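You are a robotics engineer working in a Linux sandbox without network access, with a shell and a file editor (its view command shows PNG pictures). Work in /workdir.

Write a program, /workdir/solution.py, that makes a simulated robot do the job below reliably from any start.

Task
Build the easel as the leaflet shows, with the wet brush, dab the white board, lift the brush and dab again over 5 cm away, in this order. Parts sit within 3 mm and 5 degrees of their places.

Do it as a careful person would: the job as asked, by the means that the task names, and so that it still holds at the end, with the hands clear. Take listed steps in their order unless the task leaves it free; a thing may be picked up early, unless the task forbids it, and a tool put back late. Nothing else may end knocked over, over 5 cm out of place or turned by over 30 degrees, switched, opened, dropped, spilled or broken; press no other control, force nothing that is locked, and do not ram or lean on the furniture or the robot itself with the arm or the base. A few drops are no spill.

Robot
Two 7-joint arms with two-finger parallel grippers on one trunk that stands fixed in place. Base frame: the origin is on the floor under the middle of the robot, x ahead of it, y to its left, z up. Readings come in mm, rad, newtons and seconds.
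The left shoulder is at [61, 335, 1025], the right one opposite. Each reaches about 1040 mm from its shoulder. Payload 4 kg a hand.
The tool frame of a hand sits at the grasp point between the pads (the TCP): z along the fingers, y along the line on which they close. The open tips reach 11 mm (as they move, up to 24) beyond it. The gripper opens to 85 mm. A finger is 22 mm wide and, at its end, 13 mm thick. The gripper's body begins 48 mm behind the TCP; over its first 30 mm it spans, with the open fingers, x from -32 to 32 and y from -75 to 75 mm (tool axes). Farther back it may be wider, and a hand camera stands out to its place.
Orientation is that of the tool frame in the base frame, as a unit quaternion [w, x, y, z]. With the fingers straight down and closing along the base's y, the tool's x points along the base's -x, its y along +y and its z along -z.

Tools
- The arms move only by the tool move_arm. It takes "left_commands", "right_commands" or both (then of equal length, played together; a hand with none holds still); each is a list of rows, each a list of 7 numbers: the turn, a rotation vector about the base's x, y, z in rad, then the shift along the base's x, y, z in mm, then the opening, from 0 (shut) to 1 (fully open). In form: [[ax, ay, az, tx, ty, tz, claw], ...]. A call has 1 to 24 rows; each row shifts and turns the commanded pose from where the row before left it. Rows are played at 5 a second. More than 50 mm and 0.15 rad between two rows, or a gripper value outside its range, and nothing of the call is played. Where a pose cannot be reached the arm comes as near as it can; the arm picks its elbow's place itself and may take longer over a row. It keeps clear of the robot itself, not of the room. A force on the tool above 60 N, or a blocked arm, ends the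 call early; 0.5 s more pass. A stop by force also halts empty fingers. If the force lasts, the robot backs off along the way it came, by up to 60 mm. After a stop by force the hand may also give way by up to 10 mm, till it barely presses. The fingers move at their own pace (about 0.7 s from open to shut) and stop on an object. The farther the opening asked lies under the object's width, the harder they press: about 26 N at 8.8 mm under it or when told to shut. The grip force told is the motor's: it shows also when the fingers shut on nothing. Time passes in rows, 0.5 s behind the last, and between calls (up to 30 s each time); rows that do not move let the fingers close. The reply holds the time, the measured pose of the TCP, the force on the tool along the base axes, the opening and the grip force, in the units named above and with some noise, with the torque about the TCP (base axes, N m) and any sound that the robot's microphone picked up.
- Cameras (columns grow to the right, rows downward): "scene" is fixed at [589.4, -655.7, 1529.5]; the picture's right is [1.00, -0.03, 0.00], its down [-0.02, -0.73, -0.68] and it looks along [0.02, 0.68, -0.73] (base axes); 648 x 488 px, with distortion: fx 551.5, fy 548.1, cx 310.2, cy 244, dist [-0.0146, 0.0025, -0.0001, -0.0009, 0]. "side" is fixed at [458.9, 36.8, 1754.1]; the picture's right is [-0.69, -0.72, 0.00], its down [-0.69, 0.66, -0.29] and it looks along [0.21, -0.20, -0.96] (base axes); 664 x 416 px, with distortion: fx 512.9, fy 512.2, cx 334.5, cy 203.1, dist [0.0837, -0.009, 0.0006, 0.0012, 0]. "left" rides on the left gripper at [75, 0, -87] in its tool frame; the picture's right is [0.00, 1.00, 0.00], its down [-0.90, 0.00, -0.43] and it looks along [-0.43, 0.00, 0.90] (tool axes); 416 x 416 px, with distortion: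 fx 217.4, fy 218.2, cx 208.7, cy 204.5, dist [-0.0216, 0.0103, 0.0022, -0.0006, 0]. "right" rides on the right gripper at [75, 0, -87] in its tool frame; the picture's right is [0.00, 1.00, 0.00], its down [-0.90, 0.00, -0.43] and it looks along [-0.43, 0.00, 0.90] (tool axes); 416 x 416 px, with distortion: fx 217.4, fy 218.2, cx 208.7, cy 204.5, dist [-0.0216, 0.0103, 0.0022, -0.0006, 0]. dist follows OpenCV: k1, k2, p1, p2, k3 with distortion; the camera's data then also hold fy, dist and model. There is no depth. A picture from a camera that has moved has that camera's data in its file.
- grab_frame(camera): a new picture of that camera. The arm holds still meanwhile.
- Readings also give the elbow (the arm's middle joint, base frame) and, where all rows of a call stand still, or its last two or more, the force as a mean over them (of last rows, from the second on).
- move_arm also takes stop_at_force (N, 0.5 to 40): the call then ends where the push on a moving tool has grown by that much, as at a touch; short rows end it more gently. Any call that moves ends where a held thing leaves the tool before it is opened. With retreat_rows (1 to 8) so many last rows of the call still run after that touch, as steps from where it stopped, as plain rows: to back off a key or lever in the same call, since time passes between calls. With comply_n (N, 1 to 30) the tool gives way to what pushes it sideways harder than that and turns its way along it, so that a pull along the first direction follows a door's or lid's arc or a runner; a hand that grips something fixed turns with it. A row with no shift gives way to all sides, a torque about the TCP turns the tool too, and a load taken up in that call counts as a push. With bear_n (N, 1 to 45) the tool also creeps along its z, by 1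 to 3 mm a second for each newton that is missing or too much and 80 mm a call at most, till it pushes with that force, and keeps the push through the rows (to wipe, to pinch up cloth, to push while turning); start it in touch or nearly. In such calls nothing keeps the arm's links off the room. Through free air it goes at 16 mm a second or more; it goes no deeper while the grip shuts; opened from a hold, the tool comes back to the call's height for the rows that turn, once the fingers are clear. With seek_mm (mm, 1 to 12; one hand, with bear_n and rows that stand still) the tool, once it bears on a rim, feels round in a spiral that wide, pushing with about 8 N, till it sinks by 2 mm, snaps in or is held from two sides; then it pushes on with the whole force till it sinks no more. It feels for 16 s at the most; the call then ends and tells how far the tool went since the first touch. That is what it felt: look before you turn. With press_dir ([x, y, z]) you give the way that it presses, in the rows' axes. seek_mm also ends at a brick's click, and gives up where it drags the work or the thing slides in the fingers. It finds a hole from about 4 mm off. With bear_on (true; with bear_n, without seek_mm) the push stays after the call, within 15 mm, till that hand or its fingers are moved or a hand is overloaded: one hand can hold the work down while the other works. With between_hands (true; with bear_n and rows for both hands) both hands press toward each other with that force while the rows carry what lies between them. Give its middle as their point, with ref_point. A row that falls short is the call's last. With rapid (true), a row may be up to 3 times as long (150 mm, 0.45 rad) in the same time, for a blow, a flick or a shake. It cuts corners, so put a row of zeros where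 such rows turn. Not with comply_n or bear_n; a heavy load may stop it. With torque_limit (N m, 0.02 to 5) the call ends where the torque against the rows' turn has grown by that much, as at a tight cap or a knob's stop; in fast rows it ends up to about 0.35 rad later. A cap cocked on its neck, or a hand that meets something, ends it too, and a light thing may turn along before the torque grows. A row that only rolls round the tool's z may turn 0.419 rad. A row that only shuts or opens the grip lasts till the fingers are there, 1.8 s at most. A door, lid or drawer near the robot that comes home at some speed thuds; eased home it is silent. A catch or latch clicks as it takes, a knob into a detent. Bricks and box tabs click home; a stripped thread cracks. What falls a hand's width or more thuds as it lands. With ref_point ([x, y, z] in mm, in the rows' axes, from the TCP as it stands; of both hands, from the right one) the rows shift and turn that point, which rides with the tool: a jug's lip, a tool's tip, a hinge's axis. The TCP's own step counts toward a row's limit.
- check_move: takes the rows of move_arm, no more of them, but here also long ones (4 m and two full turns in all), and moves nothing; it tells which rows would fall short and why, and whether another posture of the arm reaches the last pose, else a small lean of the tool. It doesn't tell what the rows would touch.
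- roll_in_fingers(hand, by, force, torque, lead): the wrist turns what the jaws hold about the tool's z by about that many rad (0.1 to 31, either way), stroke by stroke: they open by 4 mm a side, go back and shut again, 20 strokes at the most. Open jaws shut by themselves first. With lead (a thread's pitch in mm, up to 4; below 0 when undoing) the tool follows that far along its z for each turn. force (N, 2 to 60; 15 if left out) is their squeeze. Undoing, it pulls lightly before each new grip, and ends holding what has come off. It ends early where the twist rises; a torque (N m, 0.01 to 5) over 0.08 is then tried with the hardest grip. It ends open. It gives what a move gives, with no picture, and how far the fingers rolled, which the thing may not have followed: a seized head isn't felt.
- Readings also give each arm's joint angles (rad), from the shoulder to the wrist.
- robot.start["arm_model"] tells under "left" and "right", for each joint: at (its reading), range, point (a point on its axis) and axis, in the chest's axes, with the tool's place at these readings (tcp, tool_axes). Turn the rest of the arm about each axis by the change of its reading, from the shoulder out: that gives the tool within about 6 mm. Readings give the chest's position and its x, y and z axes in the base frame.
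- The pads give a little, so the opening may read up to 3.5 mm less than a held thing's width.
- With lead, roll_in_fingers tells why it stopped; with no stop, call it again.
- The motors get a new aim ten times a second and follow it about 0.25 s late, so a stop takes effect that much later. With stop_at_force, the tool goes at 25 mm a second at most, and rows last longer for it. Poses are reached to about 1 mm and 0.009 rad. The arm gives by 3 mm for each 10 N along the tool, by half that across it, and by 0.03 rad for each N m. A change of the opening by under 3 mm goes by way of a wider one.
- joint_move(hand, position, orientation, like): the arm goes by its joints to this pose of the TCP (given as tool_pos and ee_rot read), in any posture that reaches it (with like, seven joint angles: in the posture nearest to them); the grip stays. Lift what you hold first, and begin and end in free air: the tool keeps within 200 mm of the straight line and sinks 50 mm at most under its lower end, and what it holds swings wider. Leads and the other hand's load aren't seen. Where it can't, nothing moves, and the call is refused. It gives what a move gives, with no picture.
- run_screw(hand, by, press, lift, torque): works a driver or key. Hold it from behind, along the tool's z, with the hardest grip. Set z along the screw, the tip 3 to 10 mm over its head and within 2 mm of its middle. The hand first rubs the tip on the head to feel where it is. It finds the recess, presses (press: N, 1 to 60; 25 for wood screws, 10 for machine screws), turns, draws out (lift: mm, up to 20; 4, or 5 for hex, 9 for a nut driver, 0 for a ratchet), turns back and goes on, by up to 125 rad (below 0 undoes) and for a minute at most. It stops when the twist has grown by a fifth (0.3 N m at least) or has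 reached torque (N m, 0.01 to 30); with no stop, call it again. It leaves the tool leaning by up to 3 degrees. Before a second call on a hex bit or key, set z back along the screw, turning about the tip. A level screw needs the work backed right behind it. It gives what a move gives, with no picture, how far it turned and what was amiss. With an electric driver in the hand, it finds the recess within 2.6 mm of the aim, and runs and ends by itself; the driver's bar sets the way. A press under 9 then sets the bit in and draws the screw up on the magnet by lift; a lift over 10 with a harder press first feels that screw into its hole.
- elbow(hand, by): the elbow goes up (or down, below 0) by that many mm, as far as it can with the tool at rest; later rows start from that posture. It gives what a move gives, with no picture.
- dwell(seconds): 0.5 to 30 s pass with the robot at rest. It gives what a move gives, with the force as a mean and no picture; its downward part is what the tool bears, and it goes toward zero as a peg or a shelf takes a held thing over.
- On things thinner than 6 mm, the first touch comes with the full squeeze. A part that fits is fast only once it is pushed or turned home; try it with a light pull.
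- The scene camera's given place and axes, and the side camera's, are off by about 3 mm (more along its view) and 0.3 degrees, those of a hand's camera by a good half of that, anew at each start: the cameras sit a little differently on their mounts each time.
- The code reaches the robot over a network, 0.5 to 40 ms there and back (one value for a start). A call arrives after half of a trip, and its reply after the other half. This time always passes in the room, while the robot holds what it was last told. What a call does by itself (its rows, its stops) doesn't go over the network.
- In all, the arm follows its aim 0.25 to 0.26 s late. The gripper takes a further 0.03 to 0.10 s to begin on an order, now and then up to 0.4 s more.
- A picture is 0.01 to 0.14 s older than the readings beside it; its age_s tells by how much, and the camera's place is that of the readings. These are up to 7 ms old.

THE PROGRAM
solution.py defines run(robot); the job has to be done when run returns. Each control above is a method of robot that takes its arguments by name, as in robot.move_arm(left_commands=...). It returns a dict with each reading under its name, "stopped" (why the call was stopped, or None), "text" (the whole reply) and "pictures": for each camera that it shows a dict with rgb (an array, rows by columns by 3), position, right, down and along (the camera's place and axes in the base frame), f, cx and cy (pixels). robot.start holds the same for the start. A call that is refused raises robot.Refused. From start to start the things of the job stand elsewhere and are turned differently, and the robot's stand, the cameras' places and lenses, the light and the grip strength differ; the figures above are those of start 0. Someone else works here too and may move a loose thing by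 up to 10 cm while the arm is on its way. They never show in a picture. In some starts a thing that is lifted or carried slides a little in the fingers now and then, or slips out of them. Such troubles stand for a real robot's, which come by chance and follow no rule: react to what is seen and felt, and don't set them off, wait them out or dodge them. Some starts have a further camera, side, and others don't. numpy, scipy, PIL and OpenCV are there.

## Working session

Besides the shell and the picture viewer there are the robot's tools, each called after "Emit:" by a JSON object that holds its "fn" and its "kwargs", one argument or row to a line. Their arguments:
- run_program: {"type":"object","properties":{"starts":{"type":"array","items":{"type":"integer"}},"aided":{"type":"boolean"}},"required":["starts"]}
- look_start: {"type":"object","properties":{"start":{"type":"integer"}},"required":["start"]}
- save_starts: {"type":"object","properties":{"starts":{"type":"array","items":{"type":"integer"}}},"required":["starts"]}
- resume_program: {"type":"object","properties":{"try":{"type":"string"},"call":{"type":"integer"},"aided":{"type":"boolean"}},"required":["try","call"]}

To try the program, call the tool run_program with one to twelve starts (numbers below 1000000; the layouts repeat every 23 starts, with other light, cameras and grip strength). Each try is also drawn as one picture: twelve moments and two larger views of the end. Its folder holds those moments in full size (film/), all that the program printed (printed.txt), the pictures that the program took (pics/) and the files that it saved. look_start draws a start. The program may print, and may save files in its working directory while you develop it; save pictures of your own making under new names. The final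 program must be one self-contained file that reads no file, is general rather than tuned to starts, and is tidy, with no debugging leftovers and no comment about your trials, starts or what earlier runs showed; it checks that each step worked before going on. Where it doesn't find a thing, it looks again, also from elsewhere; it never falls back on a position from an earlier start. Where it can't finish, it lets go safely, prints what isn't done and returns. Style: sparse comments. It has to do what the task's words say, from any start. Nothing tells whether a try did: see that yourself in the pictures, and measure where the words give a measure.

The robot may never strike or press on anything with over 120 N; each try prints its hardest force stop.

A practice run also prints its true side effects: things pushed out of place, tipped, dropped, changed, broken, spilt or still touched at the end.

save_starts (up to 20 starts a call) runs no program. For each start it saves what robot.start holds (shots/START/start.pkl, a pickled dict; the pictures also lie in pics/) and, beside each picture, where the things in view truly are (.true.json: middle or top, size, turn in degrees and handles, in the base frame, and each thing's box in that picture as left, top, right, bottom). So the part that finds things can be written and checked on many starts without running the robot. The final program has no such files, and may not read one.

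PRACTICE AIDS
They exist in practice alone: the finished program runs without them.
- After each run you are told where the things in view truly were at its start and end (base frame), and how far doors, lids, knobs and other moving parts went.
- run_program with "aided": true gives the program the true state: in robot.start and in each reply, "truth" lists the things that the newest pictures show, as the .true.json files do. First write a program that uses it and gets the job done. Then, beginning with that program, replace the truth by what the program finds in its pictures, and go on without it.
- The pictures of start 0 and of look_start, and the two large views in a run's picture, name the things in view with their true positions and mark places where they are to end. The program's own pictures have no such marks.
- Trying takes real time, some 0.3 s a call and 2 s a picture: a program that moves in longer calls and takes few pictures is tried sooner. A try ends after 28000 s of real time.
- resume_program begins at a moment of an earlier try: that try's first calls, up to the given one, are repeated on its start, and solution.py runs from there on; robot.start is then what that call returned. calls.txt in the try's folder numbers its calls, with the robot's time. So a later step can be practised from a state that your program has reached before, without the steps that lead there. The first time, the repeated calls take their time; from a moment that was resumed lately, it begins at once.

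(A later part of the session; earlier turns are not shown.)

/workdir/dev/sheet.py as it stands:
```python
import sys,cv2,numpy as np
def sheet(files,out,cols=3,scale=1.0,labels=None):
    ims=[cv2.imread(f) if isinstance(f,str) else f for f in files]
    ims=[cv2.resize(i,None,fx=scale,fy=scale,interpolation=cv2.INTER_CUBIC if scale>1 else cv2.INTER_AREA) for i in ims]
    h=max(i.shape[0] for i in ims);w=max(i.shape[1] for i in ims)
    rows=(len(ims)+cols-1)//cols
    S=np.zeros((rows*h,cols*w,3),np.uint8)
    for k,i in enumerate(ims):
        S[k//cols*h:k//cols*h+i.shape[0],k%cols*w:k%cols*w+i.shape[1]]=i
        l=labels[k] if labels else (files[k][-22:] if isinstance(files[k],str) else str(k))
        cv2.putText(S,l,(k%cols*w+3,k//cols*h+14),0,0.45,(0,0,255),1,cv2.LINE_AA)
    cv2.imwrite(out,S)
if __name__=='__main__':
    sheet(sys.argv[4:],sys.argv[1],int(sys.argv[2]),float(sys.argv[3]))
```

```bash
cd /workdir; cat src/e_drive.py src/f_world.py
```

```text
class Arm:
    def __init__(self, robot, side, world):
        self.robot, self.side, self.world = robot, side, world
        self.chain = Chain(robot.start, side)
        self.other = self.load = None
        self.opening = 85.0
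        self.read(robot.start)
        self.aim = self.T

    def read(self, reply):
        get = lambda name: reply[f"{self.side}_{name}"]
        self.T = pose(get("tool_pos"), Rotation.from_quat(np.roll(get("ee_rot"), -1)).as_matrix())
        self.q, self.force, self.width = np.array(get("joint angles")), np.array(get("force")), get("gripper_width")
        if self.load:
            self.load.T = self.T @ self.load.grip

    def call(self, name, **arguments):
        reply = getattr(self.robot, name)(**arguments)
        self.read(reply)
        self.other.read(reply)
        self.aim = self.T
        return reply

    def rows(self, path):
        poses = np.array([self.aim] + list(path))
        return np.c_[gap(poses[:-1], poses[1:]), np.full(len(path), self.opening / 85)].tolist()

    def play(self, path, settle=1, **options):
        """Run through the poses; returns why the arm stopped early, if it did."""
        rows = self.rows(list(path) + [path[-1]] * settle)
        for i in range(0, len(rows), 24):
            reply = self.call("move_arm", **{f"{self.side}_commands": rows[i:i + 24]}, **options)
            if reply["stopped"]:
                return reply["stopped"]
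        # A small miss is mostly the motors' scatter, so only part of it is made up for.
        miss = gap(path[-1], self.T)
        if np.linalg.norm(miss[3:]) < 1.6 and np.linalg.norm(miss[:3]) < 0.02 and "bear_n" not in options:
            self.aim = shift(-0.6 * miss[3:]) @ self.T
        return None

    def move(self, goal, step=20.0, **options):
        return self.play(line(self.aim, goal, step), **options)

    def set_opening(self, width):
        self.opening = width
        self.play([self.aim], settle=0)

    def take_up(self, thing, grip):
        """Note that the shut fingers hold the thing; they have drawn it into their middle plane."""
        self.load, thing.holder = thing, self
        thing.grip = shift((apply(inv(self.T), thing.T[:3, 3]) - grip[:3, 3]) * (1, 0, 1)) @ grip
        thing.T = self.T @ thing.grip

    def body(self):
        centres, radii = self.chain.balls(self.q, hand_balls(self.width))
        return apply(self.T @ inv(self.chain.forward(self.q)[0]), centres), radii

    def balls(self, q=None, width=None, load=None):
        hand = hand_balls(self.opening if width is None else width)
        shape, grip = load or ((self.load.shape, self.load.grip) if self.load else (None, None))
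        if shape:
            hand = np.vstack([hand, np.c_[apply(grip, shape.balls[:, :3]), shape.balls[:, 3]]])
        return self.chain.balls(self.q if q is None else q, hand)

    def clearance(self, q, width=None, load=None, ignore=(), low=False):
        """The least distance from the arm to the room and to the other arm, for each posture."""
        centres, radii = self.balls(q, width, load)
        room = self.world.clearance(centres, (*ignore, self.load), low) - radii
        theirs, sizes = self.other.balls()
        apart = np.linalg.norm(centres[..., None, :] - theirs, axis=-1) - sizes
        return np.minimum(room, apart.min(-1) - radii - 15).min(-1)

    def routes(self, goal, q_goal):
        yield line(self.T, goal, 35, 0.12)
        for rise in (0, 60, 130, 210):
            for back in (0, 0.6, 1.2) if rise else (0,):
                top = max(self.T[2, 3], goal[2, 3]) + rise
                ends = [shift(Z * (top - T[2, 3]) * (rise > 0) - back * rise * X) @ T for T in (self.T, goal)]
                up, down = line(self.T, ends[0], 35), line(goal, ends[1], 35)
                qa, qb = self.chain.follow(self.q, up), self.chain.follow(q_goal, down)
                if qa is None or qb is None:
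                    continue
                sweep = self.chain.forward(np.linspace(qa[-1], qb[-1], 240))[0]
                steps = gap(sweep[:-1], sweep[1:])
                length = np.cumsum(np.maximum(np.linalg.norm(steps[:, 3:], axis=1) / 32, np.linalg.norm(steps[:, :3], axis=1) / 0.11))
                picks = np.searchsorted(length, np.linspace(0, length[-1], int(length[-1]) + 2)[1:-1])
                yield up + list(sweep[1:][picks]) + down[::-1] + [goal]

    def route(self, goal, q_goal, margin=12):
        """A free path to the goal and the posture at its end, or None."""
        here, there = self.clearance(np.array([self.q, q_goal]))
        best = None
        for path in self.routes(goal, q_goal):
            q = self.chain.follow(self.q, path)
            if q is None:
                continue
            places = np.array(path)[:, :3, 3]
            need = np.minimum(margin, np.minimum(
                here - 2 + 0.1 * np.linalg.norm(places - self.T[:3, 3], axis=1),
                there - 2 + 0.1 * np.linalg.norm(places - goal[:3, 3], axis=1)))
            if np.any(self.clearance(q) < need):
                continue
            excess = float(self.chain.strain(q[-1]) - self.chain.strain(q_goal))
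            if best is None or excess < best[0]:
                best = excess, path, q[-1]
            if excess < 0.25:
                break
        return best and best[1:]

    def raise_elbow(self):
        q = self.chain.solve([self.T])[0][0]
        height = self.chain.forward(np.array([self.q, q]))[1][:, 3, 2]
        if height[1] - height[0] > 30 and self.clearance(self.q) > 15:
            self.call("elbow", hand=self.side, by=float(height[1] - height[0]))

    def travel(self, goals, costs=0.0, margin=12, check=None):
        """Go to the easiest of the goals that can be reached (and passes the check); returns its index."""
        self.raise_elbow()
        q, strain = self.chain.solve(goals)
        total = strain + costs
        tried = 0
        for i in np.argsort(total):
            if not total[i] < 50 or tried > 12:
                break
            if self.clearance(q[i]) < margin or (check and not check(i, q[i])):
                continue
            tried += 1
            found = self.route(goals[i], q[i], margin)
            if found and (not check or check(i, found[1])):
                stopped = self.play(found[0])
                if not stopped and distance(self.T, goals[i])[0] > 2:
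                    stopped = self.move(goals[i])
                if stopped or distance(self.T, goals[i])[0] > 6:
                    raise Trouble(f"the {self.side} arm was held up on its way")
                return i
        raise NoWay(f"the {self.side} arm finds no way")


def viewpoint(target, reach, azimuth, dip, roll=0.0, above=0.3):
    """The tool pose from which the hand camera sees the target clear of the fingers."""
    along = heading(azimuth, dip)
    right = heading(azimuth - np.pi / 2)
    camera = pose(target - along * reach, np.array([right, np.cross(along, right), along]).T)
    return camera @ turn(Z * roll) @ turn(-X * above) @ inv(LENS)


# ---------------------------------------------------------------- the table

FLAT = np.array([1e-5, 1e-5, 0.2, 15, 15, 1e-3])
IN_SLOT = np.array([0.01, 0.06, 0.01, 0.7, 1.5, 0.3])
IN_HAND = np.array([0.15, 0.004, 0.004, 0.3, 10, 10])
FREE = np.array([0.1, 0.1, 0.1, 8, 8, 8])
CELL = 8.0


def likely_places(group, views, table, centre, span):
    """Poses, best first, at which the first of a rigid group of things would explain the pictures' shades."""
    base = flat(*group[0].T[:2, 3], table, yaw_of(group[0].T))
    probes = [(point, shade, weight / len(points)) for thing in group for points, shade, weight in thing.shape.probes
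              for point in apply(inv(base) @ thing.T, points)]
    pitch, rim = 3.0, 45
    xs, ys = (c + pitch * np.arange(-rim - int(s / pitch), rim + 1 + int(s / pitch)) for c, s in zip(centre, span))
    grid = np.stack(np.meshgrid(xs, ys, [table], indexing="ij"), -1)[:, :, 0]
    shades = [np.dstack([view.shades() * view.free[..., None], view.free]) for view in views]
    maps = {}
    for level in {round(point[2] / 5) for point, _, _ in probes}:
        total = sum(sample(image, view.project(grid + Z * level * 5)) for view, image in zip(views, shades))
        maps[level] = np.moveaxis(cv2.GaussianBlur(total[..., :5] / (total[..., 5:] + 0.3), (0, 0), 0.7), -1, 0).copy()
    yaws = np.arange(-180, 180, 4) * DEG
    scores = np.zeros((len(yaws), len(xs) - 2 * rim, len(ys) - 2 * rim), np.float32)
    for score, yaw in zip(scores, yaws):
        R = turn(Z * yaw)[:2, :3]
        for point, shade, weight in probes:
            i, j = np.clip(np.round(R @ point / pitch).astype(int), -rim, rim) + rim
            score += weight * maps[round(point[2] / 5)][shade, i:i + score.shape[0], j:j + score.shape[1]]
    best, turns = scores.max(0), scores.argmax(0)
    for _ in range(3):
        i, j = np.unravel_index(best.argmax(), best.shape)
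        if best[i, j] < 0.25 * sum(max(weight, 0) for _, _, weight in probes):
            return
        yield flat(xs[i + rim], ys[j + rim], table, yaws[turns[i, j]]) @ inv(base), best[i, j] / sum(max(weight, 0) for _, _, weight in probes)
        best[max(i - 5, 0):i + 6, max(j - 5, 0):j + 6] = 0


class World:
    """The table with the job's things on it, and the heights of whatever else stands there."""

    def __init__(self, robot):
        self.robot = robot
        self.table, self.edge = 740.0, 480.0
        self.things = []
        self.arms = left, right = [Arm(robot, side, self) for side in ("left", "right")]
        left.other, right.other = right, left
        self.fixed = [name for name in robot.start["pictures"] if name not in ("left", "right")]
        self.cameras = {name: Camera(0.3, 3) for name in self.fixed + ["left", "right"]}
        self.origin = np.array([380.0, -700.0, 0.0])
        self.size = np.array([100, 176, 36])
        self.heights = np.zeros(self.size[:2])
        self.room = None

    def look(self, name):
        return View(self.robot.grab_frame(camera=name)["pictures"][name], self.cameras[name], self)

    def overview(self):
        return [self.look(name) for name in self.fixed]

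    def find(self, group, views, centre=(720, 0), span=(230, 430), enough=0.45):
        """Search the pictures for a group of things that stand together; says whether it was found."""
        before = group[0].T
        best = enough, before
        for change, score in likely_places(group, views, self.table, centre, span):
            carry(group, change @ before)
            share = fit([group], views, FLAT, reaches=(5, 4, 3, 3))
            self.debug.append((round(float(score), 2), round(float(share), 2)))
            if share > best[0]:
                best = share, group[0].T
            if share > 0.6:
                break
        carry(group, best[1])
        return best[1] is not before

    def cells(self):
        axes = [o + CELL * np.arange(n) for o, n in zip(self.origin + Z * (self.table + 4), self.size)]
        return np.stack(np.meshgrid(*axes, indexing="ij"), -1)

    def map_clutter(self, views):
        """Carve away all space through which a camera sees the bare table or a known thing."""
        cells = self.cells()
        full, empty = np.zeros((2,) + cells.shape[:3], bool)
        for view in views:
            h, w = view.free.shape
            rays = view.rays(np.stack(np.meshgrid(np.arange(1, w, 3), np.arange(1, h, 3)), -1))
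            known = view.depth(rays.reshape(-1, 3), self.things).reshape(rays.shape[:2]).astype(np.float32)
            known = cv2.resize(cv2.erode(np.minimum(known, 1e4), np.ones((3, 3))), (w, h), interpolation=cv2.INTER_NEAREST)
            bare = cv2.erode(cv2.blur(view.shades()[..., TABLE], (3, 3)), np.ones((3, 3)))
            seen = sample(np.dstack([view.free, bare, known]), view.project(cells).reshape(len(cells), -1, 2))
            free, bare, known = np.moveaxis(seen.reshape(cells.shape), -1, 0)
            ahead = np.linalg.norm(cells - view.T[:3, 3], axis=-1) < known
            empty |= (free > 0.9) & ahead & ((bare > 0.6) | (known < 9e3))
            full |= (free > 0.9) & ahead
        rows = np.flatnonzero(empty[:, 40:-40, 0].mean(1) > 0.3)
        self.edge = cells[rows[0], 0, 0, 0] - CELL / 2
        heights = np.cumprod(full & ~empty, -1).sum(-1) * CELL
        heights[:rows[0] + 2] = 0
        for thing in self.things:
            heights[thing.shape.clearance(apply(inv(thing.T), cells[:, :, 0])) < 14] = 0
        self.heights = heights * cv2.morphologyEx(np.uint8(heights > 0), cv2.MORPH_OPEN, np.ones((3, 3)))
        self.room = distance_transform_edt(cells[..., 2] - self.table > self.heights[..., None]) * CELL - CELL / 2

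    def clearance(self, points, ignore=(), low=False):
        """How far the points are from the table and from what stands on it."""
        room = points[..., 2] - self.table - (0 if low else 15)
        room = np.maximum(room, self.edge - 10 - points[..., 0])
        if self.room is None:
            return np.minimum(room, np.maximum(points[..., 2] - self.table - 230, self.edge + 40 - points[..., 0]))
        at = (points - self.origin - Z * (self.table + 4)) / CELL
        cell = np.clip(np.round(at).astype(int), 0, self.size - 1)
        room = np.minimum(room, np.hypot(self.room[tuple(np.moveaxis(cell, -1, 0))], np.linalg.norm(at - cell, axis=-1) * CELL))
        for thing in self.things:
            if thing not in ignore and not thing.holder:
                local = apply(inv(thing.T), points)
                near = np.linalg.norm(local - thing.shape.centre, axis=-1) < thing.shape.radius + 90
                room[near] = np.minimum(room[near], thing.shape.clearance(local[near]))
        return room
```

```bash
cd /workdir; cat src/g_job.py src/h_hands.py; cat dev/harness.py dev/mk.sh dev/off.py
```

```text
# ---------------------------------------------------------------- the job

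class Job:
    def __init__(self, robot):
        self.world = world = World(robot)
        self.left, self.right = world.arms

        def thing(name, shape, x=0, z=0):
            return Thing(name, shape, shift(x, 0, world.table + z))

        self.foot, self.tray = thing("foot", FOOT), thing("parts tray", TRAY)
        self.cheeks = [thing("cheek", CHEEK, x, 6) for x in (-42, 0)]
        self.bar = thing("cross bar", BAR, 42, 9)
        self.block, self.board = thing("board holder", BLOCK), thing("board", BOARD, 0, 6)
        self.rest, self.brush = thing("brush rest", REST), thing("brush", BRUSH, 0, 28)
        self.easel = [self.foot]
        self.groups = [self.easel, [self.tray, *self.cheeks, self.bar], [self.block, self.board], [self.rest, self.brush]]

    # ------------------------------------------------------------ looking

    def park(self, arm):
        side = np.sign(arm.chain.shoulder[1])
        places = [(x, side * y, z) for x, y, z in ((430, 330, 1080), (430, 400, 1080), (380, 300, 1100), (480, 380, 1130))]
        if np.linalg.norm(arm.T[:3, 3] - places[0]) > 5:
            arm.travel([tool(place, heading(-0.2 * side, 55 * DEG), -Y) for place in places], np.arange(4.0))

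    def look_from(self, arm, target, reach, azimuth, dip, roll=0):
        """Take a picture of the target from about there (angles in degrees)."""
        options = lattice((0, 40, 90), (0, 15, -15, 30, -30), (0, 10, -10))
        goals = [viewpoint(target, reach + far, (azimuth + round_) * DEG, (dip + up) * DEG, roll * DEG)
                 for far, round_, up in options]
        costs = np.abs(options) @ (0.012, 0.03, 0.03)
        arm.travel(goals, costs, margin=25)
        return self.world.look(arm.side)

    def survey(self):
        world = self.world
        for arm in sorted(world.arms, key=lambda arm: -abs(arm.T[1, 3])):
            self.park(arm)
        views, missing = world.overview(), list(self.groups)
        for spots in (((690, 220, 10), (720, 50, 35)), ((800, 150, 0), (620, 0, 50)), ((760, 330, -15), (800, -60, 25))):
            for arm, side in ((self.left, 1), (self.right, -1)):
                for x, y, azimuth in spots:
                    views.append(self.look_from(arm, np.array([x, side * y, world.table]), 400, -side * azimuth, 62))
                self.park(arm)
            for group in list(missing):
                world.things += group
                if world.find(group, views, enough=0.33):
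                    missing.remove(group)
                else:
                    del world.things[-len(group):]
            if not missing:
                break
        else:
            raise Trouble(f"the {missing[0][0].name} was not found")
        world.map_clutter(views)
        close = self.calibrate()
        fit(self.groups, views + close, FLAT, [world.cameras[name] for name in world.fixed], reaches=(4, 3, 3))
        world.debug.append([round(match(g), 2) for g in self.groups])
        for group in [group for group in self.groups if match(group) < 0.45]:
            if not world.find(group, views + close):
                self.search(group, [], everywhere=True)
        world.map_clutter(views + close)
        self.find_front(views + close)

    def calibrate(self):
        """Work out how the hand cameras sit on their mounts from pictures all round the foot."""
        world, foot = self.world, self.foot
        cameras = [world.cameras[arm.side] for arm in world.arms]
        for _ in range(3):
            views = []
            for arm, side in ((self.left, 1), (self.right, -1)):
                for azimuth, dip, roll in ((65, 55, 0), (30, 75, 100), (0, 55, 0), (30, 75, -100)):
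                    views.append(self.look_from(arm, foot.at(0, 0, FOOT_TOP), 230, -side * azimuth, dip, roll))
                self.park(arm)
            fit([[foot]], views, FLAT + (0, 0, 0, 0, 0, 3), cameras, reaches=(6, 4, 3, 2, 2, 2))
            if all(found >= 0.4 * expected for found, expected in foot.matches):
                for group in self.groups[1:]:
                    carry(group, shift(Z * (foot.T[2, 3] - world.table)) @ group[0].T)
                world.table = foot.T[2, 3]
                return views
            for camera in cameras:
                camera.error = np.zeros(6)
            self.search(self.easel, views[-1:])
        raise Trouble("the foot does not look as it should")

    def label_evidence(self, view):
        """Above zero if the picture shows that the foot's label is where it is thought to be."""
        evidence = 0.0
        for side in (-1, 1):
            middle = apply(self.foot.T, lattice(np.linspace(-22, 22, 23), side * 65.2, (8, 10, 12)))
            beside = apply(self.foot.T, lattice((-55, -48, -41, 41, 48, 55), side * 65.2, (8, 10, 12)))
            shown = [points[view.sees(points, self.world.things)] for points in (middle, beside)]
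            if len(shown[0]) > 30 and len(shown[1]) > 5:
                label, wall = (np.mean(sample(view.rgb, view.project(points))) for points in shown)
                top, bottom, end = view.project(apply(self.foot.T, [(0, side * 65, 18), (0, side * 65, 0), (1, side * 65, 18)]))
                height = abs(np.linalg.det([bottom - top, unit(end - top)]))
                evidence += side * np.clip((label / wall - 0.8) / 0.15, -1, 1) * ramp(height, 3, 8)
                if height > 3: self.world.debug.append((side, round(float(label / wall), 2), round(float(height), 1)))
        return evidence

    def find_front(self, views):
        foot = self.foot
        evidence = sum(self.label_evidence(view) for view in views)
        for arm, side in itertools.product(self.world.arms, (-1, 1)):
            facing = -side * foot.T[:3, 1]
            if abs(evidence) < 1.2 and facing @ unit(foot.T[:3, 3] - arm.chain.shoulder) > -0.1:
                try:
                    view = self.look_from(arm, foot.at(0, side * 65, 9), 230, np.arctan2(facing[1], facing[0]) / DEG, 50)
                    self.park(arm)
                except Trouble:
                    continue
                fit([self.easel], [view], FLAT)
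                evidence += self.label_evidence(view)
        self.world.debug.append(evidence)
        if abs(evidence) < 0.3:
            raise Trouble("the foot's label was not seen")
        if evidence < 0:
            foot.move(foot.T @ turn(Z * np.pi))

    def search(self, group, views, everywhere=False):
        """Find a group that is not where it was, from further places if need be."""
        world, was = self.world, group[0].T[:3, 3]
        print("   search", group[0].name)
        views = views + world.overview()
        if not everywhere and world.find(group, views, was[:2], (130, 130), 0.5):
            return
        for azimuth in (10, 45):
            for arm in world.arms:
                if not arm.load:
                    side = np.sign(arm.chain.shoulder[1])
                    views.append(self.look_from(arm, was + Z * 40, 420, -side * azimuth, 62))
                    self.park(arm)
            if world.find(group, views):
                return
        raise Trouble(f"the {group[0].name} was not found again")

    def stayed(self, group, views):
        """Whether the group still stands where it did; either way its pose is brought up to date."""
        before = group[0].T
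        share = fit([group], views, FLAT)
        print("   stayed", group[0].name, round(share, 2), np.sum([t.matches for t in group], (0, 1))[1], xyz(inv(before) @ group[0].T)[:4])
        if share < 0.55:
            carry(group, before)
            self.search(group, views)
        offset, angle = distance(before, group[0].T)
        return offset < 4 and angle < 3 * DEG

    def glance(self):
        """Check by the fixed cameras that nothing has been moved."""
        views = self.world.overview()
        for group in self.groups:
            before = group[0].T
            share = fit([group], views, FLAT, reaches=(3,))
            carry(group, before)
            self.world.debug.append(round(share, 2))
            if share < 0.4 and sum(n for thing in group for _, n in thing.matches) > 80:
                self.world.find(group, views, before[:2, 3], (130, 130), share + 0.2)

    # ------------------------------------------------------------ handling

    def group_of(self, thing):
        return next(group for group in self.groups if thing in group)

    def passable(self, arm, q, stops, **state):
        """The posture after straight moves through the stops, or None if they cannot be made."""
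        for start, stop in zip(stops, stops[1:]):
            postures = None if q is None else arm.chain.follow(q, line(start, stop, 10))
            if postures is None or arm.clearance(postures, low=True, **state).min() < 1:
                return None
            q = postures[-1]
        return q

    def reach_for(self, options, thing, lift):
        """Bring an open hand before the thing, for the easiest hold that serves here and at its place.

        The options are, for each arm, a list of holds.
        """
        def check(i, q):
            hold, pick, put, here = holds[i], picks[i], puts[i], thing.T
            q = self.passable(arm, q, [pick @ BACK, pick], width=hold.width)
            q = self.passable(arm, q, [pick, shift(Z * lift) @ pick], width=5, ignore=self.group_of(thing)[:1] + [thing])
            if q is None or hold.place is None:
                return q is not None
            thing.T = put @ hold.grip
            ends = [self.passable(arm, q_put[i], [put, put @ BACK], width=16),
                    self.passable(arm, q_put[i], [put, shift(thing.T[:3, 2] * 40) @ put], width=5, ignore=[thing])]
            thing.T = here
            return all(end is not None for end in ends)

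        plans = []
        for arm, holds in options.items():
            picks = np.array([thing.T @ turn(Z * hold.twist) @ inv(hold.grip) for hold in holds])
            puts = np.array([pick if hold.place is None else self.foot.T @ hold.place @ inv(hold.grip)
                             for hold, pick in zip(holds, picks)])
            q_put, strain = arm.chain.solve(puts)
            costs = [hold.cost for hold in holds] + strain + arm.chain.solve(picks)[1]
            plans += [(cost, arm, holds, picks, puts, q_put, np.where(costs < cost + 1, costs, np.inf))
                      for cost in costs.min() + np.array([0, 1.5, 6]) if np.isfinite(cost)]
        for _, arm, holds, picks, puts, q_put, costs in sorted(plans, key=lambda plan: plan[0]):
            arm.opening = max(hold.width for hold in holds)
            try:
                i = arm.travel(picks @ BACK, costs, margin=8, check=check)
            except NoWay:
                continue
            print("   hold", thing.name, arm.side, i, round(costs[i], 1), holds[i].twist / DEG, arm.q)
            return arm, holds[i]
        raise Trouble(f"the {thing.name} is out of reach")

    def settle_in_slot(self, thing, views):
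        """Fit a part that may lean either way in its slot."""
        start, best = thing.T, (-1, None)
        for lean in (0, -0.08, 0.08):
            thing.T = start @ turn(Y * lean, Z * 6)
            best = max(best, (fit([[thing]], views, IN_SLOT, reaches=(4, 3, 2)), thing.T), key=lambda pair: pair[0])
            if best[0] > 0.8:
                break
        thing.T = best[1]
        print("   slot", thing.name, round(best[0], 2), xyz(inv(start) @ thing.T))
        return best[0]

    def take(self, thing, options, lift, thickness, inspect):
        """Pick the thing out of its holder; returns the arm and the hold."""
        group = self.group_of(thing)
        for _ in range(5):
            views = inspect()
            if not self.stayed(group, views):
                continue
            for part in group[1:] if thing is not self.brush else ():
                self.settle_in_slot(part, views)
            arm, hold = self.reach_for(options(), thing, lift)
            if arm.opening != hold.width:
                arm.set_opening(hold.width)
            views.append(self.world.look(arm.side))
            if not self.stayed(group, views[-1:]):
                continue
            fit([[thing]], views, FREE / 4, reaches=(3, 2, 2))
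            goal = thing.T @ turn(Z * hold.twist) @ inv(hold.grip)
            arm.move(goal @ BACK @ shift(Z * 15))
            blocked = arm.move(goal, stop_at_force=5)
            print("   approach", blocked, xyz(inv(goal) @ arm.T), arm.force)
            if not blocked:
                arm.set_opening(0)
                print("   width", arm.width, arm.force)
                if abs(arm.width - thickness) < 2.5:
                    carry(group, thing.T @ turn(Z * hold.twist) @ inv(thing.T) @ group[0].T)
                    group.remove(thing)
                    arm.take_up(thing, hold.grip)
                    blocked = arm.move(shift(Z * lift) @ arm.aim, stop_at_force=15)
                    print("   lifted", blocked, arm.width, arm.force)
                    if blocked:
                        raise Trouble(f"the {thing.name} is stuck")
                    return arm, hold
                arm.set_opening(hold.width)
            arm.move(goal @ BACK)
        raise Trouble(f"the {thing.name} could not be picked up")

    def check_load(self, arm, views):
        """Measure how the thing sits in the fingers."""
        thing = arm.load
        if arm.width < 1.5:
            raise Trouble(f"the {thing.name} slipped out of the fingers")
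        start, best = thing.T, (-1, None)
        for sink, spin in itertools.product((0, 8, 16), (0, -0.12, 0.12)):
            thing.move(shift(-Z * sink) @ turn(arm.T[:3, 1] * spin, arm.T[:3, 3]) @ start)
            best = max(best, (fit([[thing]], views, IN_HAND, reaches=(6, 4, 3, 2, 2)), thing.T), key=lambda pair: pair[0])
            if best[0] > 0.6:
                break
        thing.move(best[1])
        print("   load", thing.name, round(best[0], 2), xyz(inv(start) @ thing.T), np.array(thing.matches).ravel().round())

    def seat(self, arm, place, depth, hover, watch):
        """Lower the held part into its place, where it sinks in by that depth, and let go."""
        thing, foot = arm.load, self.foot

        def tool_at(*offset):
            return foot.T @ place @ shift(offset) @ inv(thing.grip)

        def bring():
            stops = [tool_at(*hover), tool_at(0, 0, depth + 6), tool_at(0, 0, 0)]
            arm.travel(stops[:1], margin=8, check=lambda i, q: arm.chain.follow(q, stops[1:]) is not None)

        bring()
        views = watch()
        for aside in [(0, 0)] * 3 + [(1.4, 0), (-1.4, 0), (0, 1.4), (0, -1.4), (0, 0)]:
            views = [*(views or [self.world.look(arm.other.side)]), self.world.look(arm.side)]
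            if not self.stayed(self.easel, views):
                self.park(arm.other)
                bring()
                views = watch()
                continue
            self.check_load(arm, views)
            views = None
            arm.play(line(arm.aim, tool_at(*aside, depth + 10)) + [tool_at(*aside, depth + 5)])
            print("   above", xyz(inv(foot.T @ place) @ thing.T))
            stopped = arm.move(tool_at(*aside, -3), step=2, stop_at_force=9)
            height = apply(inv(foot.T @ place), thing.T[:3, 3])[2]
            print("   down", bool(stopped), xyz(inv(foot.T @ place) @ thing.T), arm.force)
            if height < depth / 2:
                break
            arm.move(tool_at(*hover))
        else:
            raise Trouble(f"the {thing.name} does not go into its place")
        stopped = arm.move(shift(-thing.T[:3, 2] * 8) @ arm.aim, step=1, stop_at_force=14)
        print("   home", bool(stopped), xyz(inv(foot.T @ place) @ thing.T), arm.force)
        self.let_go(arm, 16)
        thing.T = foot.T @ place
        self.easel.append(thing)

    def let_go(self, arm, width):
        arm.load.holder = arm.load.grip = None
        arm.load = None
        arm.set_opening(width)
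        arm.move(arm.aim @ BACK)

    # ------------------------------------------------------------ building

    def azimuth(self, thing):
        """The direction of a thing's own y, in degrees."""
        return wrap(yaw_of(thing.T) + np.pi / 2) / DEG

    def inspect_tray(self):
        self.left.opening = 85
        return [self.look_from(self.left, self.tray.at(-15, 0, 70), 250, self.azimuth(self.tray) - 40, 55)]

    def fit_cheek(self, cheek, place):
        self.glance()
        arm, hold = self.take(cheek, lambda: {self.left: cheek_holds(place)}, 30, 5, self.inspect_tray)
        watch = lambda: [self.look_from(arm.other, cheek.at(0, 0, 30), 220, self.azimuth(self.foot) + 85, 35)]
        self.seat(arm, place, TENON, (0, 0, 32), watch)
        self.verify(cheek, place, [self.world.look(a.side) for a in self.world.arms])
        self.park(arm.other)

    def fit_bar(self):
        self.glance()
        arm, hold = self.take(self.bar, lambda: {self.left: bar_holds()}, 30, 5, self.inspect_tray)
        watch = lambda: [self.look_from(arm.other, self.bar.at(0, 0, 0), 230, self.azimuth(self.foot) + 25, 35)]
        self.seat(arm, hold.place, 20, (0, 0, 40), watch)
        self.verify(self.bar, hold.place, [self.world.look(a.side) for a in self.world.arms])
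        self.park(arm.other)
        self.park(arm)

    def verify(self, thing, place, views):
        self.stayed(self.easel, views)
        share = fit([[thing]], views, FREE / 2, reaches=(4, 3, 2, 2))
        print("   verify", thing.name, round(share, 2), xyz(inv(self.foot.T @ place) @ thing.T))

import pickle as _pk, time as _time, os as _os, glob as _glob, traceback as _tb
np.set_printoptions(precision=2,suppress=True,linewidth=200)
World.debug=[]
class Spy:
    def __init__(s,r): s.r=r;s.start=r.start;s.Refused=r.Refused;s.log=[('start',{},r.start)];s.n=0;s.t=0
    def __getattr__(s,n):
        if n.startswith('__'): raise AttributeError(n)
        def f(**k):
            s.n+=1;r=getattr(s.r,n)(**k);s.log.append((n,k,r));s.t=r.get('t',s.t);return r
        return f
def xyz(T): return np.r_[T[:3,3],yaw_of(T)/DEG,rotvec(turn(-Z*yaw_of(T))[:3,:3]@T[:3,:3])[:2]/DEG]
_spy=None
_KINDS=dict(FOOT=FOOT,CHEEK=CHEEK,BAR=BAR,BOARD=BOARD,TRAY=TRAY,BLOCK=BLOCK,BRUSH=BRUSH,REST=REST)
class _P(_pk.Pickler):
    def persistent_id(s,o):
        if o is _spy: return 'robot'
        if isinstance(o,type) and globals().get(o.__name__) is o and o.__module__==Job.__module__: return 'c:'+o.__name__
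        for k,v in _KINDS.items():
            if o is v: return 'c:'+k
    def reducer_override(s,o):
        if type(o).__module__==Job.__module__ and not isinstance(o,type) and hasattr(o,'__dict__') and not callable(o): return object.__new__,(type(o),),o.__dict__
        return NotImplemented
class _U(_pk.Unpickler):
    def persistent_load(s,p): return _spy if p=='robot' else globals()[p[2:]]
def dump(o,name):
    with open(name+'.pkl','wb') as f: _P(f).dump(o)
def undump(f): return _U(open(f,'rb')).load()
def mark(job,name):
    dump(job,'state_'+name);print(f'== {name} call {_spy.n} t {_spy.t:.0f} cpu {_time.process_time():.0f}',World.debug[:] or '');World.debug.clear()
def tr(name):
    for e in _spy.log[::-1]:
        t=[(t['centre'],t['yaw'],t['tilt']) for t in e[2].get('truth',[]) if t['name']==name]
        if t: return t
_look=World.look
_views=[]
def _keep(s,name):
    v=_look(s,name);v.name=name;v.i=_spy.n;v.raw=_spy.log[-1][2]['pictures'][name]['rgb'];return v
World.look=_keep
def run(robot):
    global _spy
    _spy=Spy(robot)
    try:
        if STATE:
            job=undump(_glob.glob('/workdir/runs/'+STATE)[0]);_spy.n=CALL
            if 'left_tool_pos' in robot.start:
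                for a in job.world.arms: a.read(robot.start);a.aim=getattr(a,'aim',a.T)
        else: job=Job(_spy)
        go(job)
    except Exception: _tb.print_exc(file=__import__('sys').stdout)
    finally:
        _pk.dump(_spy.log,open('log.pkl','wb'));mark(job,'end')
#!/bin/bash
# mk.sh script [state call]
cd /workdir; (cat src/*.py dev/harness.py $1; echo "STATE,CALL='$2',${3:-0}") > solution.py; python -m pyflakes solution.py 2>/dev/null | grep -v "imported but unused\|redefinition"; python -m py_compile solution.py
# offline harness: rebuild Views from a run's log.pkl
import sys,pickle,glob,time,os
sys.path.insert(0,'/workdir/dev')
from sheet import sheet
open('/tmp/all.py','w').write(''.join(open(f).read() for f in sorted(glob.glob('/workdir/src/*.py'))));exec(compile(open('/tmp/all.py').read(),'/tmp/all.py','exec'))
np.set_printoptions(precision=2,suppress=True,linewidth=200)
class R0:
    def __init__(s,start): s.start=start
if 'World' not in globals():
  class World:
    def __init__(s,robot):
        s.things=[];s.table=740.
        s.arms=[Arm(robot,k,s) for k in ('left','right')];s.arms[0].other,s.arms[1].other=s.arms[::-1]
        s.cameras={'left':Camera(.2,2),'right':Camera(.2,2),'scene':Camera(.3,3),'side':Camera(.3,3)}
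def replay(run):
    run=glob.glob(f'/workdir/runs/{run}*')[0]
    log=pickle.load(open(run+'/log.pkl','rb'));w=World(R0(log[0][2]));V=[];truth={}
    for i,(n,k,r) in enumerate(log):
        if 'left_tool_pos' in r:
            for a in w.arms: a.read(r)
        for t in r.get('truth',[]): truth[(t['name'],tuple(t['centre']))]=t
        if n in('grab_frame','start'):
            for c,p in r['pictures'].items():
                if n=='start' and c in('left','right'): continue
                v=View(p,w.cameras[c],w);v.name=c;v.i=i;v.raw=p['rgb'];V.append(v)
    T={}
    for (n,c),t in truth.items(): T.setdefault(n,[]).append(t)
    return w,V,T,log
def P(t,z,d=0): return flat(*t['centre'][:2],z,(t['yaw']+d)*DEG)
def xyz(T): return np.r_[T[:3,3],yaw_of(T)/DEG,rotvec(turn(-Z*yaw_of(T))[:3,:3]@T[:3,:3])[:2]/DEG]
def draw(v,things,k=4,pad=12,reach=2,others=None,size=None):
    pts=np.vstack([v.project(apply(v.place(t),t.shape.corners)) for t in things]);h,w=v.raw.shape[:2]
    a=np.clip(pts.min(0)-pad,0,(w-8,h-8)).astype(int);b=np.clip(pts.max(0)+pad,a+8,(w,h)).astype(int)
    if size: k=size/max(b-a)
    im=cv2.resize(v.raw[a[1]:b[1],a[0]:b[0],::-1],None,fx=k,fy=k,interpolation=cv2.INTER_CUBIC)
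    for t in things:
        p,g,o,s=v.edges(t,reach)
        if not len(p): continue
        u=v.project(p);n=unit(v.project(p+unit(g)*.1)-u)
        for ui,ni,oi,si in zip(u,n,o,s):
            q=((ui-a+.5)*k-.5)*16;cv2.circle(im,tuple(int(x) for x in q),20,(0,200,0) if si>.3 and abs(oi)<1 else (0,0,255),-1,cv2.LINE_AA,4)
    return im
def rect(v,T,ax,xr,yr,res,off=0,step=10):
    import geo
    xs=np.arange(xr[0],xr[1],res);ys=np.arange(yr[1],yr[0],-res);E=np.eye(3)
    Pn=xs[None,:,None]*E[ax[0]]+ys[:,None,None]*E[ax[1]]+off*E[3-ax[0]-ax[1]]
    uv=v.project(apply(T,Pn)).astype(np.float32)
    return geo.grid(cv2.remap(v.raw,uv[...,0],uv[...,1],cv2.INTER_CUBIC),xr,yr,res,step)[...,::-1].copy()
import json
def loadview(f,w):
    p=json.load(open(f[:-4]+'.json'));p['rgb']=cv2.imread(f)[...,::-1].copy();n=f[:-4].split('_')[-1]
    arms,w.arms=w.arms,[];v=View(p,w.cameras[n],w);w.arms=arms;v.name=n;v.raw=p['rgb'];return v
def cal(run):
    w,V,T,log=replay(run);foot=Thing('foot',FOOT,P(T['easel foot'][-1],740));H=[v for v in V if v.name in('left','right')]
    fit([[foot]],H,np.array([.001,.001,.1,10,10,3]),[w.cameras['left'],w.cameras['right']]);w.things.append(foot)
    return w,H,T,foot
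World.debug=[]
def groups(z=740):
    mk=lambda n,s,x,h:Thing(n,s,shift(x,0,z+h))
    return [[mk('foot',FOOT,0,0)],[mk('tray',TRAY,0,0),mk('c0',CHEEK,-42,6),mk('c1',CHEEK,0,6),mk('bar',BAR,42,9)],[mk('block',BLOCK,0,0),mk('board',BOARD,0,6)],[mk('rest',REST,0,0),mk('brush',BRUSH,0,28)]]
def hmap(w):
    im=cv2.applyColorMap(np.uint8(np.clip(w.heights*1.3+40*(w.heights>0),0,255)),cv2.COLORMAP_JET);im[w.heights==0]=255;im=cv2.resize(im,None,fx=4,fy=4,interpolation=0)
    for t in w.things:
        p=cv2.convexHull(np.int32(((apply(t.T,t.shape.corners)-w.origin)[:,[1,0]]/CELL+.5)*4));cv2.polylines(im,[p],True,(0,0,0),1)
    e=int(((w.edge-w.origin[0])/CELL+.5)*4);im[e]=0
    return im[::-1,::-1].copy()
def layout(s):
    import geo
    T=geo.truth(s)
    for o in (s+23,):
        if os.path.exists(f'/workdir/shots/{o}'):
            for k,v in geo.truth(o).items(): T.setdefault(k,v)
    G=groups();carry(G[0],P(T['easel foot'][0],740))
    b=T['cross bar'][0] if 'cross bar' in T else None
    c=T['easel cheek'];yaw=c[0]['yaw'];c=max(c,key=lambda t:-t['centre'][1]);
    if len(T['easel cheek'])<2 and b: carry(G[1],P(b,740,-90)@shift(-42,0,0))
    else: carry(G[1],P(c,740)@shift(0,-1,0))
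    carry(G[2],P(T['white board'][0],740,90));carry(G[3],P(T['wet brush'][0],740))
    return G,T
```

View /workdir/start0/pics/000_scene.png

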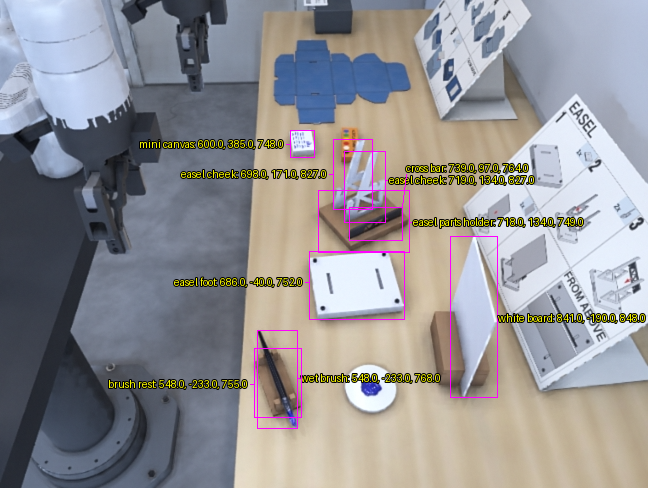

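```bash
cd /workdir; ls runs; ls runs/017*; cat runs/017*/printed.txt; cat dev/geo.py dev/sheet.py; cat shots/16/pics/*scene.true.json | head -120
```

```text
002_start1
004_start0
005_start0
006_start0
007_start0
008_start0
009_start20
010_start16
011_start0
011_start5
012_start6
013_start16
014_start16
015_start16
016_start16
017_start16
calls.txt
film
film.png
log.pkl
pics
printed.txt
solution.py
state_cheek0.pkl
state_end.pkl
state_survey.pkl
== survey call 49 t 116 cpu 24 [(0.61, 0.72), (0.61, 0.45), (0.41, 0.29), (0.38, 0.32), (0.69, 0.51), (0.52, 0.49), (0.52, 0.1), (0.68, 0.54), (0.53, 0.33), (0.51, 0.39), [np.float64(0.9), np.float64(0.56), np.float64(0.65), np.float64(0.66)], (-1, 0.68, 3.8), (-1, 0.66, 5.5), (-1, 0.71, 5.7), (-1, 0.63, 10.8), np.float64(1.9211884544931437)]
   stayed parts tray 0.78 576.0 [ 0.29  0.19 -0.    0.01]
   slot cheek 0.77 [-0.14  0.28 -0.03 -0.04  0.3   0.07]
   slot cheek 0.76 [-0.15  0.41 -0.04  0.12  0.36  0.04]
   slot cross bar 0.94 [ 0.06  0.64  0.01  0.08 -0.13  0.99]
   hold cheek left 4 0.2 0.0 [ 0.18  0.51  0.11  2.07 -0.67 -0.06  0.52]
   stayed parts tray 0.69 381.0 [ 0.68 -0.46  0.   -0.31]
   approach None [ 1.48 -0.26 -0.06  0.34 -0.09 -0.25] [0.3 0.1 0.4]
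   width 5.3 [0.  0.2 0.5]
   lifted None 4.8 [-0.6  0.4 -0.2]
   stayed foot 0.91 373.0 [ 0.23 -0.28  0.    0.04]
   load cheek 0.73 [ 0.15 -0.36  1.15 -0.02  0.35  0.09] [149. 202.   6.   9.]
   above [ 0.27  0.52 18.23  0.04 -0.13 -0.15]
   down False [ 0.64  0.45  0.45  0.03  0.13 -0.11] [-0.9  0.1  3. ]
   home False [ 0.67  0.59  0.36  0.    0.25 -0.21] [-3.7  0.5 16.5]
   stayed foot 0.68 725.0 [-0.04  0.14 -0.   -0.12]
   verify cheek 0.47 [ 1.4   0.17  1.05 -0.06  0.03 -0.48]
== cheek0 call 76 t 167 cpu 28 [np.float64(0.59), np.float64(0.5), np.float64(0.56), np.float64(0.48)]
   stayed parts tray 0.46 408.0 [0.57 0.18 0.   0.06]
   search parts tray
Traceback (most recent call last):
  File "solution.py", line 1235, in run
    go(job)
    ~~^^^^^
  File "solution.py", line 1241, in go
    for k in(0,1): job.fit_cheek(job.cheeks[k],CHEEK_PLACES[k]);mark(job,f'cheek{k}')
                   ~~~~~~~~~~~~~^^^^^^^^^^^^^^^^^^^^^^^^^^^^^^^
  File "solution.py", line 1168, in fit_cheek
    arm, hold = self.take(cheek, lambda: {self.left: cheek_holds(place)}, 30, 5, self.inspect_tray)
                ~~~~~~~~~^^^^^^^^^^^^^^^^^^^^^^^^^^^^^^^^^^^^^^^^^^^^^^^^^^^^^^^^^^^^^^^^^^^^^^^^^^
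  File "solution.py", line 1067, in take
    if not self.stayed(group, views):
           ~~~~~~~~~~~^^^^^^^^^^^^^^
  File "solution.py", line 985, in stayed
    self.search(group, views)
    ~~~~~~~~~~~^^^^^^^^^^^^^^
  File "solution.py", line 976, in search
    raise Trouble(f"the {group[0].name} was not found again")
<run_path>.Trouble: the parts tray was not found again
== end call 99 t 204 cpu 42 [np.float64(0.28), (0.5, 0.44), (0.41, 0.12), (0.41, 0.18), np.float64(0.42), np.float64(0.55), np.float64(0.49), (0.53, 0.32), (0.39, 0.28), (0.34, 0.23), (0.57, 0.29), (0.43, 0.27), (0.42, 0.24), (0.59, 0.43), (0.44, 0.21), (0.44, 0.23)]
import numpy as np, cv2, json, pickle, glob
from scipy.spatial.transform import Rotation as Rot
class Cam:
    def __init__(s,p,rgb=None):
        s.pos=np.array(p['position'],float)
        R=np.array([p['right'],p['down'],p['along']],float)
        u,_,v=np.linalg.svd(R); s.R=u@v
        s.K=np.array([[p['f'],0,p['cx']],[0,p.get('fy',p['f']),p['cy']],[0,0,1.]])
        s.dist=np.array(p.get('dist',[0]*5),float)
        s.rgb=p.get('rgb') if rgb is None else rgb
    def proj(s,P):
        P=np.asarray(P,float); q=(P-s.pos)@s.R.T
        x=q[...,0]/q[...,2];y=q[...,1]/q[...,2];r=x*x+y*y
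        k1,k2,p1,p2,k3=s.dist
        g=1+r*(k1+r*(k2+r*k3))
        xd=x*g+2*p1*x*y+p2*(r+2*x*x); yd=y*g+p1*(r+2*y*y)+2*p2*x*y
        return np.stack([s.K[0,0]*xd+s.K[0,2],s.K[1,1]*yd+s.K[1,2]],-1)
    def ray(s,uv):
        uv=np.asarray(uv,float); n=cv2.undistortPoints(uv.reshape(-1,1,2),s.K,s.dist).reshape(-1,2)
        d=np.c_[n,np.ones(len(n))]@s.R
        return (d/np.linalg.norm(d,axis=1)[:,None]).reshape(uv.shape[:-1]+(3,))
    def onz(s,uv,z):
        d=s.ray(uv); return s.pos+d*((z-s.pos[2])/d[...,2])[...,None]
    def rect(s,o,ex,ey,xr,yr,res):
        xs=np.arange(xr[0],xr[1],res);ys=np.arange(yr[1],yr[0],-res)
        P=np.asarray(o)+xs[None,:,None]*np.asarray(ex)+ys[:,None,None]*np.asarray(ey)
        uv=s.proj(P).astype(np.float32)
        return cv2.remap(s.rgb,uv[...,0],uv[...,1],cv2.INTER_CUBIC)
def load(f):
    f=f[:-4] if f.endswith('.png') else f
    return Cam(json.load(open(f+'.json')),cv2.imread(f+'.png')[...,::-1].copy())
def tri(obs):
    A=np.zeros((3,3));b=np.zeros(3)
    for c,uv in obs:
        d=c.ray(uv);M=np.eye(3)-np.outer(d,d);A+=M;b+=M@c.pos
    return np.linalg.solve(A,b)
def truth(s):
    th={}
    for f in glob.glob(f'/workdir/shots/{s}/pics/*.true.json'):
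        for t in json.load(open(f))['things']: th[(t['name'],tuple(t['centre']))]=t
    out={}
    for (n,c),t in sorted(th.items()): out.setdefault(n,[]).append(t)
    return out
def rz(a): return Rot.from_rotvec([0,0,a]).as_matrix()
def grid(im,xr,yr,res,step=10):
    im=im.copy();ov=im.copy()
    for x in np.arange(np.ceil(xr[0]/step)*step,xr[1],step):
        u=int(round((x-xr[0])/res));cv2.line(ov,(u,0),(u,im.shape[0]),(255,0,0),1);cv2.putText(im,str(int(x)),(u+1,im.shape[0]-4),0,0.35,(255,0,0),1,cv2.LINE_AA)
    for y in np.arange(np.ceil(yr[0]/step)*step,yr[1],step):
        v=int(round((yr[1]-y)/res));cv2.line(ov,(0,v),(im.shape[1],v),(255,0,0),1);cv2.putText(im,str(int(y)),(1,v-1),0,0.35,(255,0,0),1,cv2.LINE_AA)
    return cv2.addWeighted(im,.8,ov,.2,0)
def show(c,o,ex,ey,xr,yr,res,step=10):
    return grid(c.rect(o,ex,ey,xr,yr,res),xr,yr,res,step)[...,::-1].copy()
import sys,cv2,numpy as np
def sheet(files,out,cols=3,scale=1.0,labels=None):
    ims=[cv2.imread(f) if isinstance(f,str) else f for f in files]
    ims=[cv2.resize(i,None,fx=scale,fy=scale,interpolation=cv2.INTER_CUBIC if scale>1 else cv2.INTER_AREA) for i in ims]
    h=max(i.shape[0] for i in ims);w=max(i.shape[1] for i in ims)
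    rows=(len(ims)+cols-1)//cols
    S=np.zeros((rows*h,cols*w,3),np.uint8)
    for k,i in enumerate(ims):
        S[k//cols*h:k//cols*h+i.shape[0],k%cols*w:k%cols*w+i.shape[1]]=i
        l=labels[k] if labels else (files[k][-22:] if isinstance(files[k],str) else str(k))
        cv2.putText(S,l,(k%cols*w+3,k//cols*h+14),0,0.45,(0,0,255),1,cv2.LINE_AA)
    cv2.imwrite(out,S)
if __name__=='__main__':
    sheet(sys.argv[4:],sys.argv[1],int(sys.argv[2]),float(sys.argv[3]))
{"time_s": 0.0, "things": [{"name": "easel foot", "centre": [641.0, 61.0, 752.0], "size": [150.0, 130.0, 23.0], "yaw": -105.0, "tilt": 0, "foot_top_z": [740.0, 763.0], "box": [254, 242, 323, 311]}, {"name": "easel cheek", "centre": [655.0, 303.0, 827.0], "size": [5.0, 88.0, 162.0], "yaw": -87.0, "tilt": 0, "foot_top_z": [746.0, 908.0], "box": [238, 141, 275, 196]}, {"name": "easel cheek", "centre": [657.0, 261.0, 827.0], "size": [5.0, 88.0, 162.0], "yaw": -87.0, "tilt": 0, "foot_top_z": [746.0, 908.0], "box": [244, 153, 281, 210]}, {"name": "cross bar", "centre": [658.0, 219.0, 764.0], "size": [124.0, 5.0, 30.0], "yaw": 3.0, "tilt": 0, "foot_top_z": [749.0, 779.0], "box": [243, 201, 296, 226]}, {"name": "white board", "centre": [831.0, -15.0, 848.0], "size": [152.0, 203.0, 4.0], "yaw": -56.0, "tilt": 90, "foot_top_z": [746.0, 949.0], "box": [355, 200, 432, 295]}, {"name": "wet brush", "centre": [604.0, -136.0, 768.0], "size": [180.0, 12.0, 12.0], "yaw": -100.0, "tilt": 0, "foot_top_z": [762.0, 774.0], "box": [295, 317, 317, 402]}, {"name": "brush rest", "centre": [604.0, -136.0, 755.0], "size": [100.0, 44.0, 30.0], "yaw": -100.0, "tilt": 0, "foot_top_z": [740.0, 770.0], "box": [290, 335, 322, 390]}, {"name": "easel parts holder", "centre": [656.0, 261.0, 749.0], "size": [120.0, 140.0, 18.0], "yaw": -87.0,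 "tilt": 0, "foot_top_z": [740.0, 758.0], "box": [225, 175, 302, 236]}, {"name": "grey joint bracket", "centre": [625.0, -350.0, 756.0], "size": [48.0, 46.0, 33.0], "yaw": -90.0, "tilt": 0, "foot_top_z": [740.0, 773.0], "box": [344, 440, 380, 480]}, {"name": "mini canvas", "centre": [650.0, 485.0, 748.0], "size": [76.0, 51.0, 17.0], "yaw": -85.0, "tilt": 0, "foot_top_z": [740.0, 757.0], "box": [215, 125, 247, 156]}, {"name": "mixing slab", "centre": [745.0, -145.0, 746.0], "size": [80.0, 80.0, 13.0], "yaw": -90.0, "tilt": 0, "foot_top_z": [740.0, 753.0], "box": [354, 324, 395, 362]}]}
```

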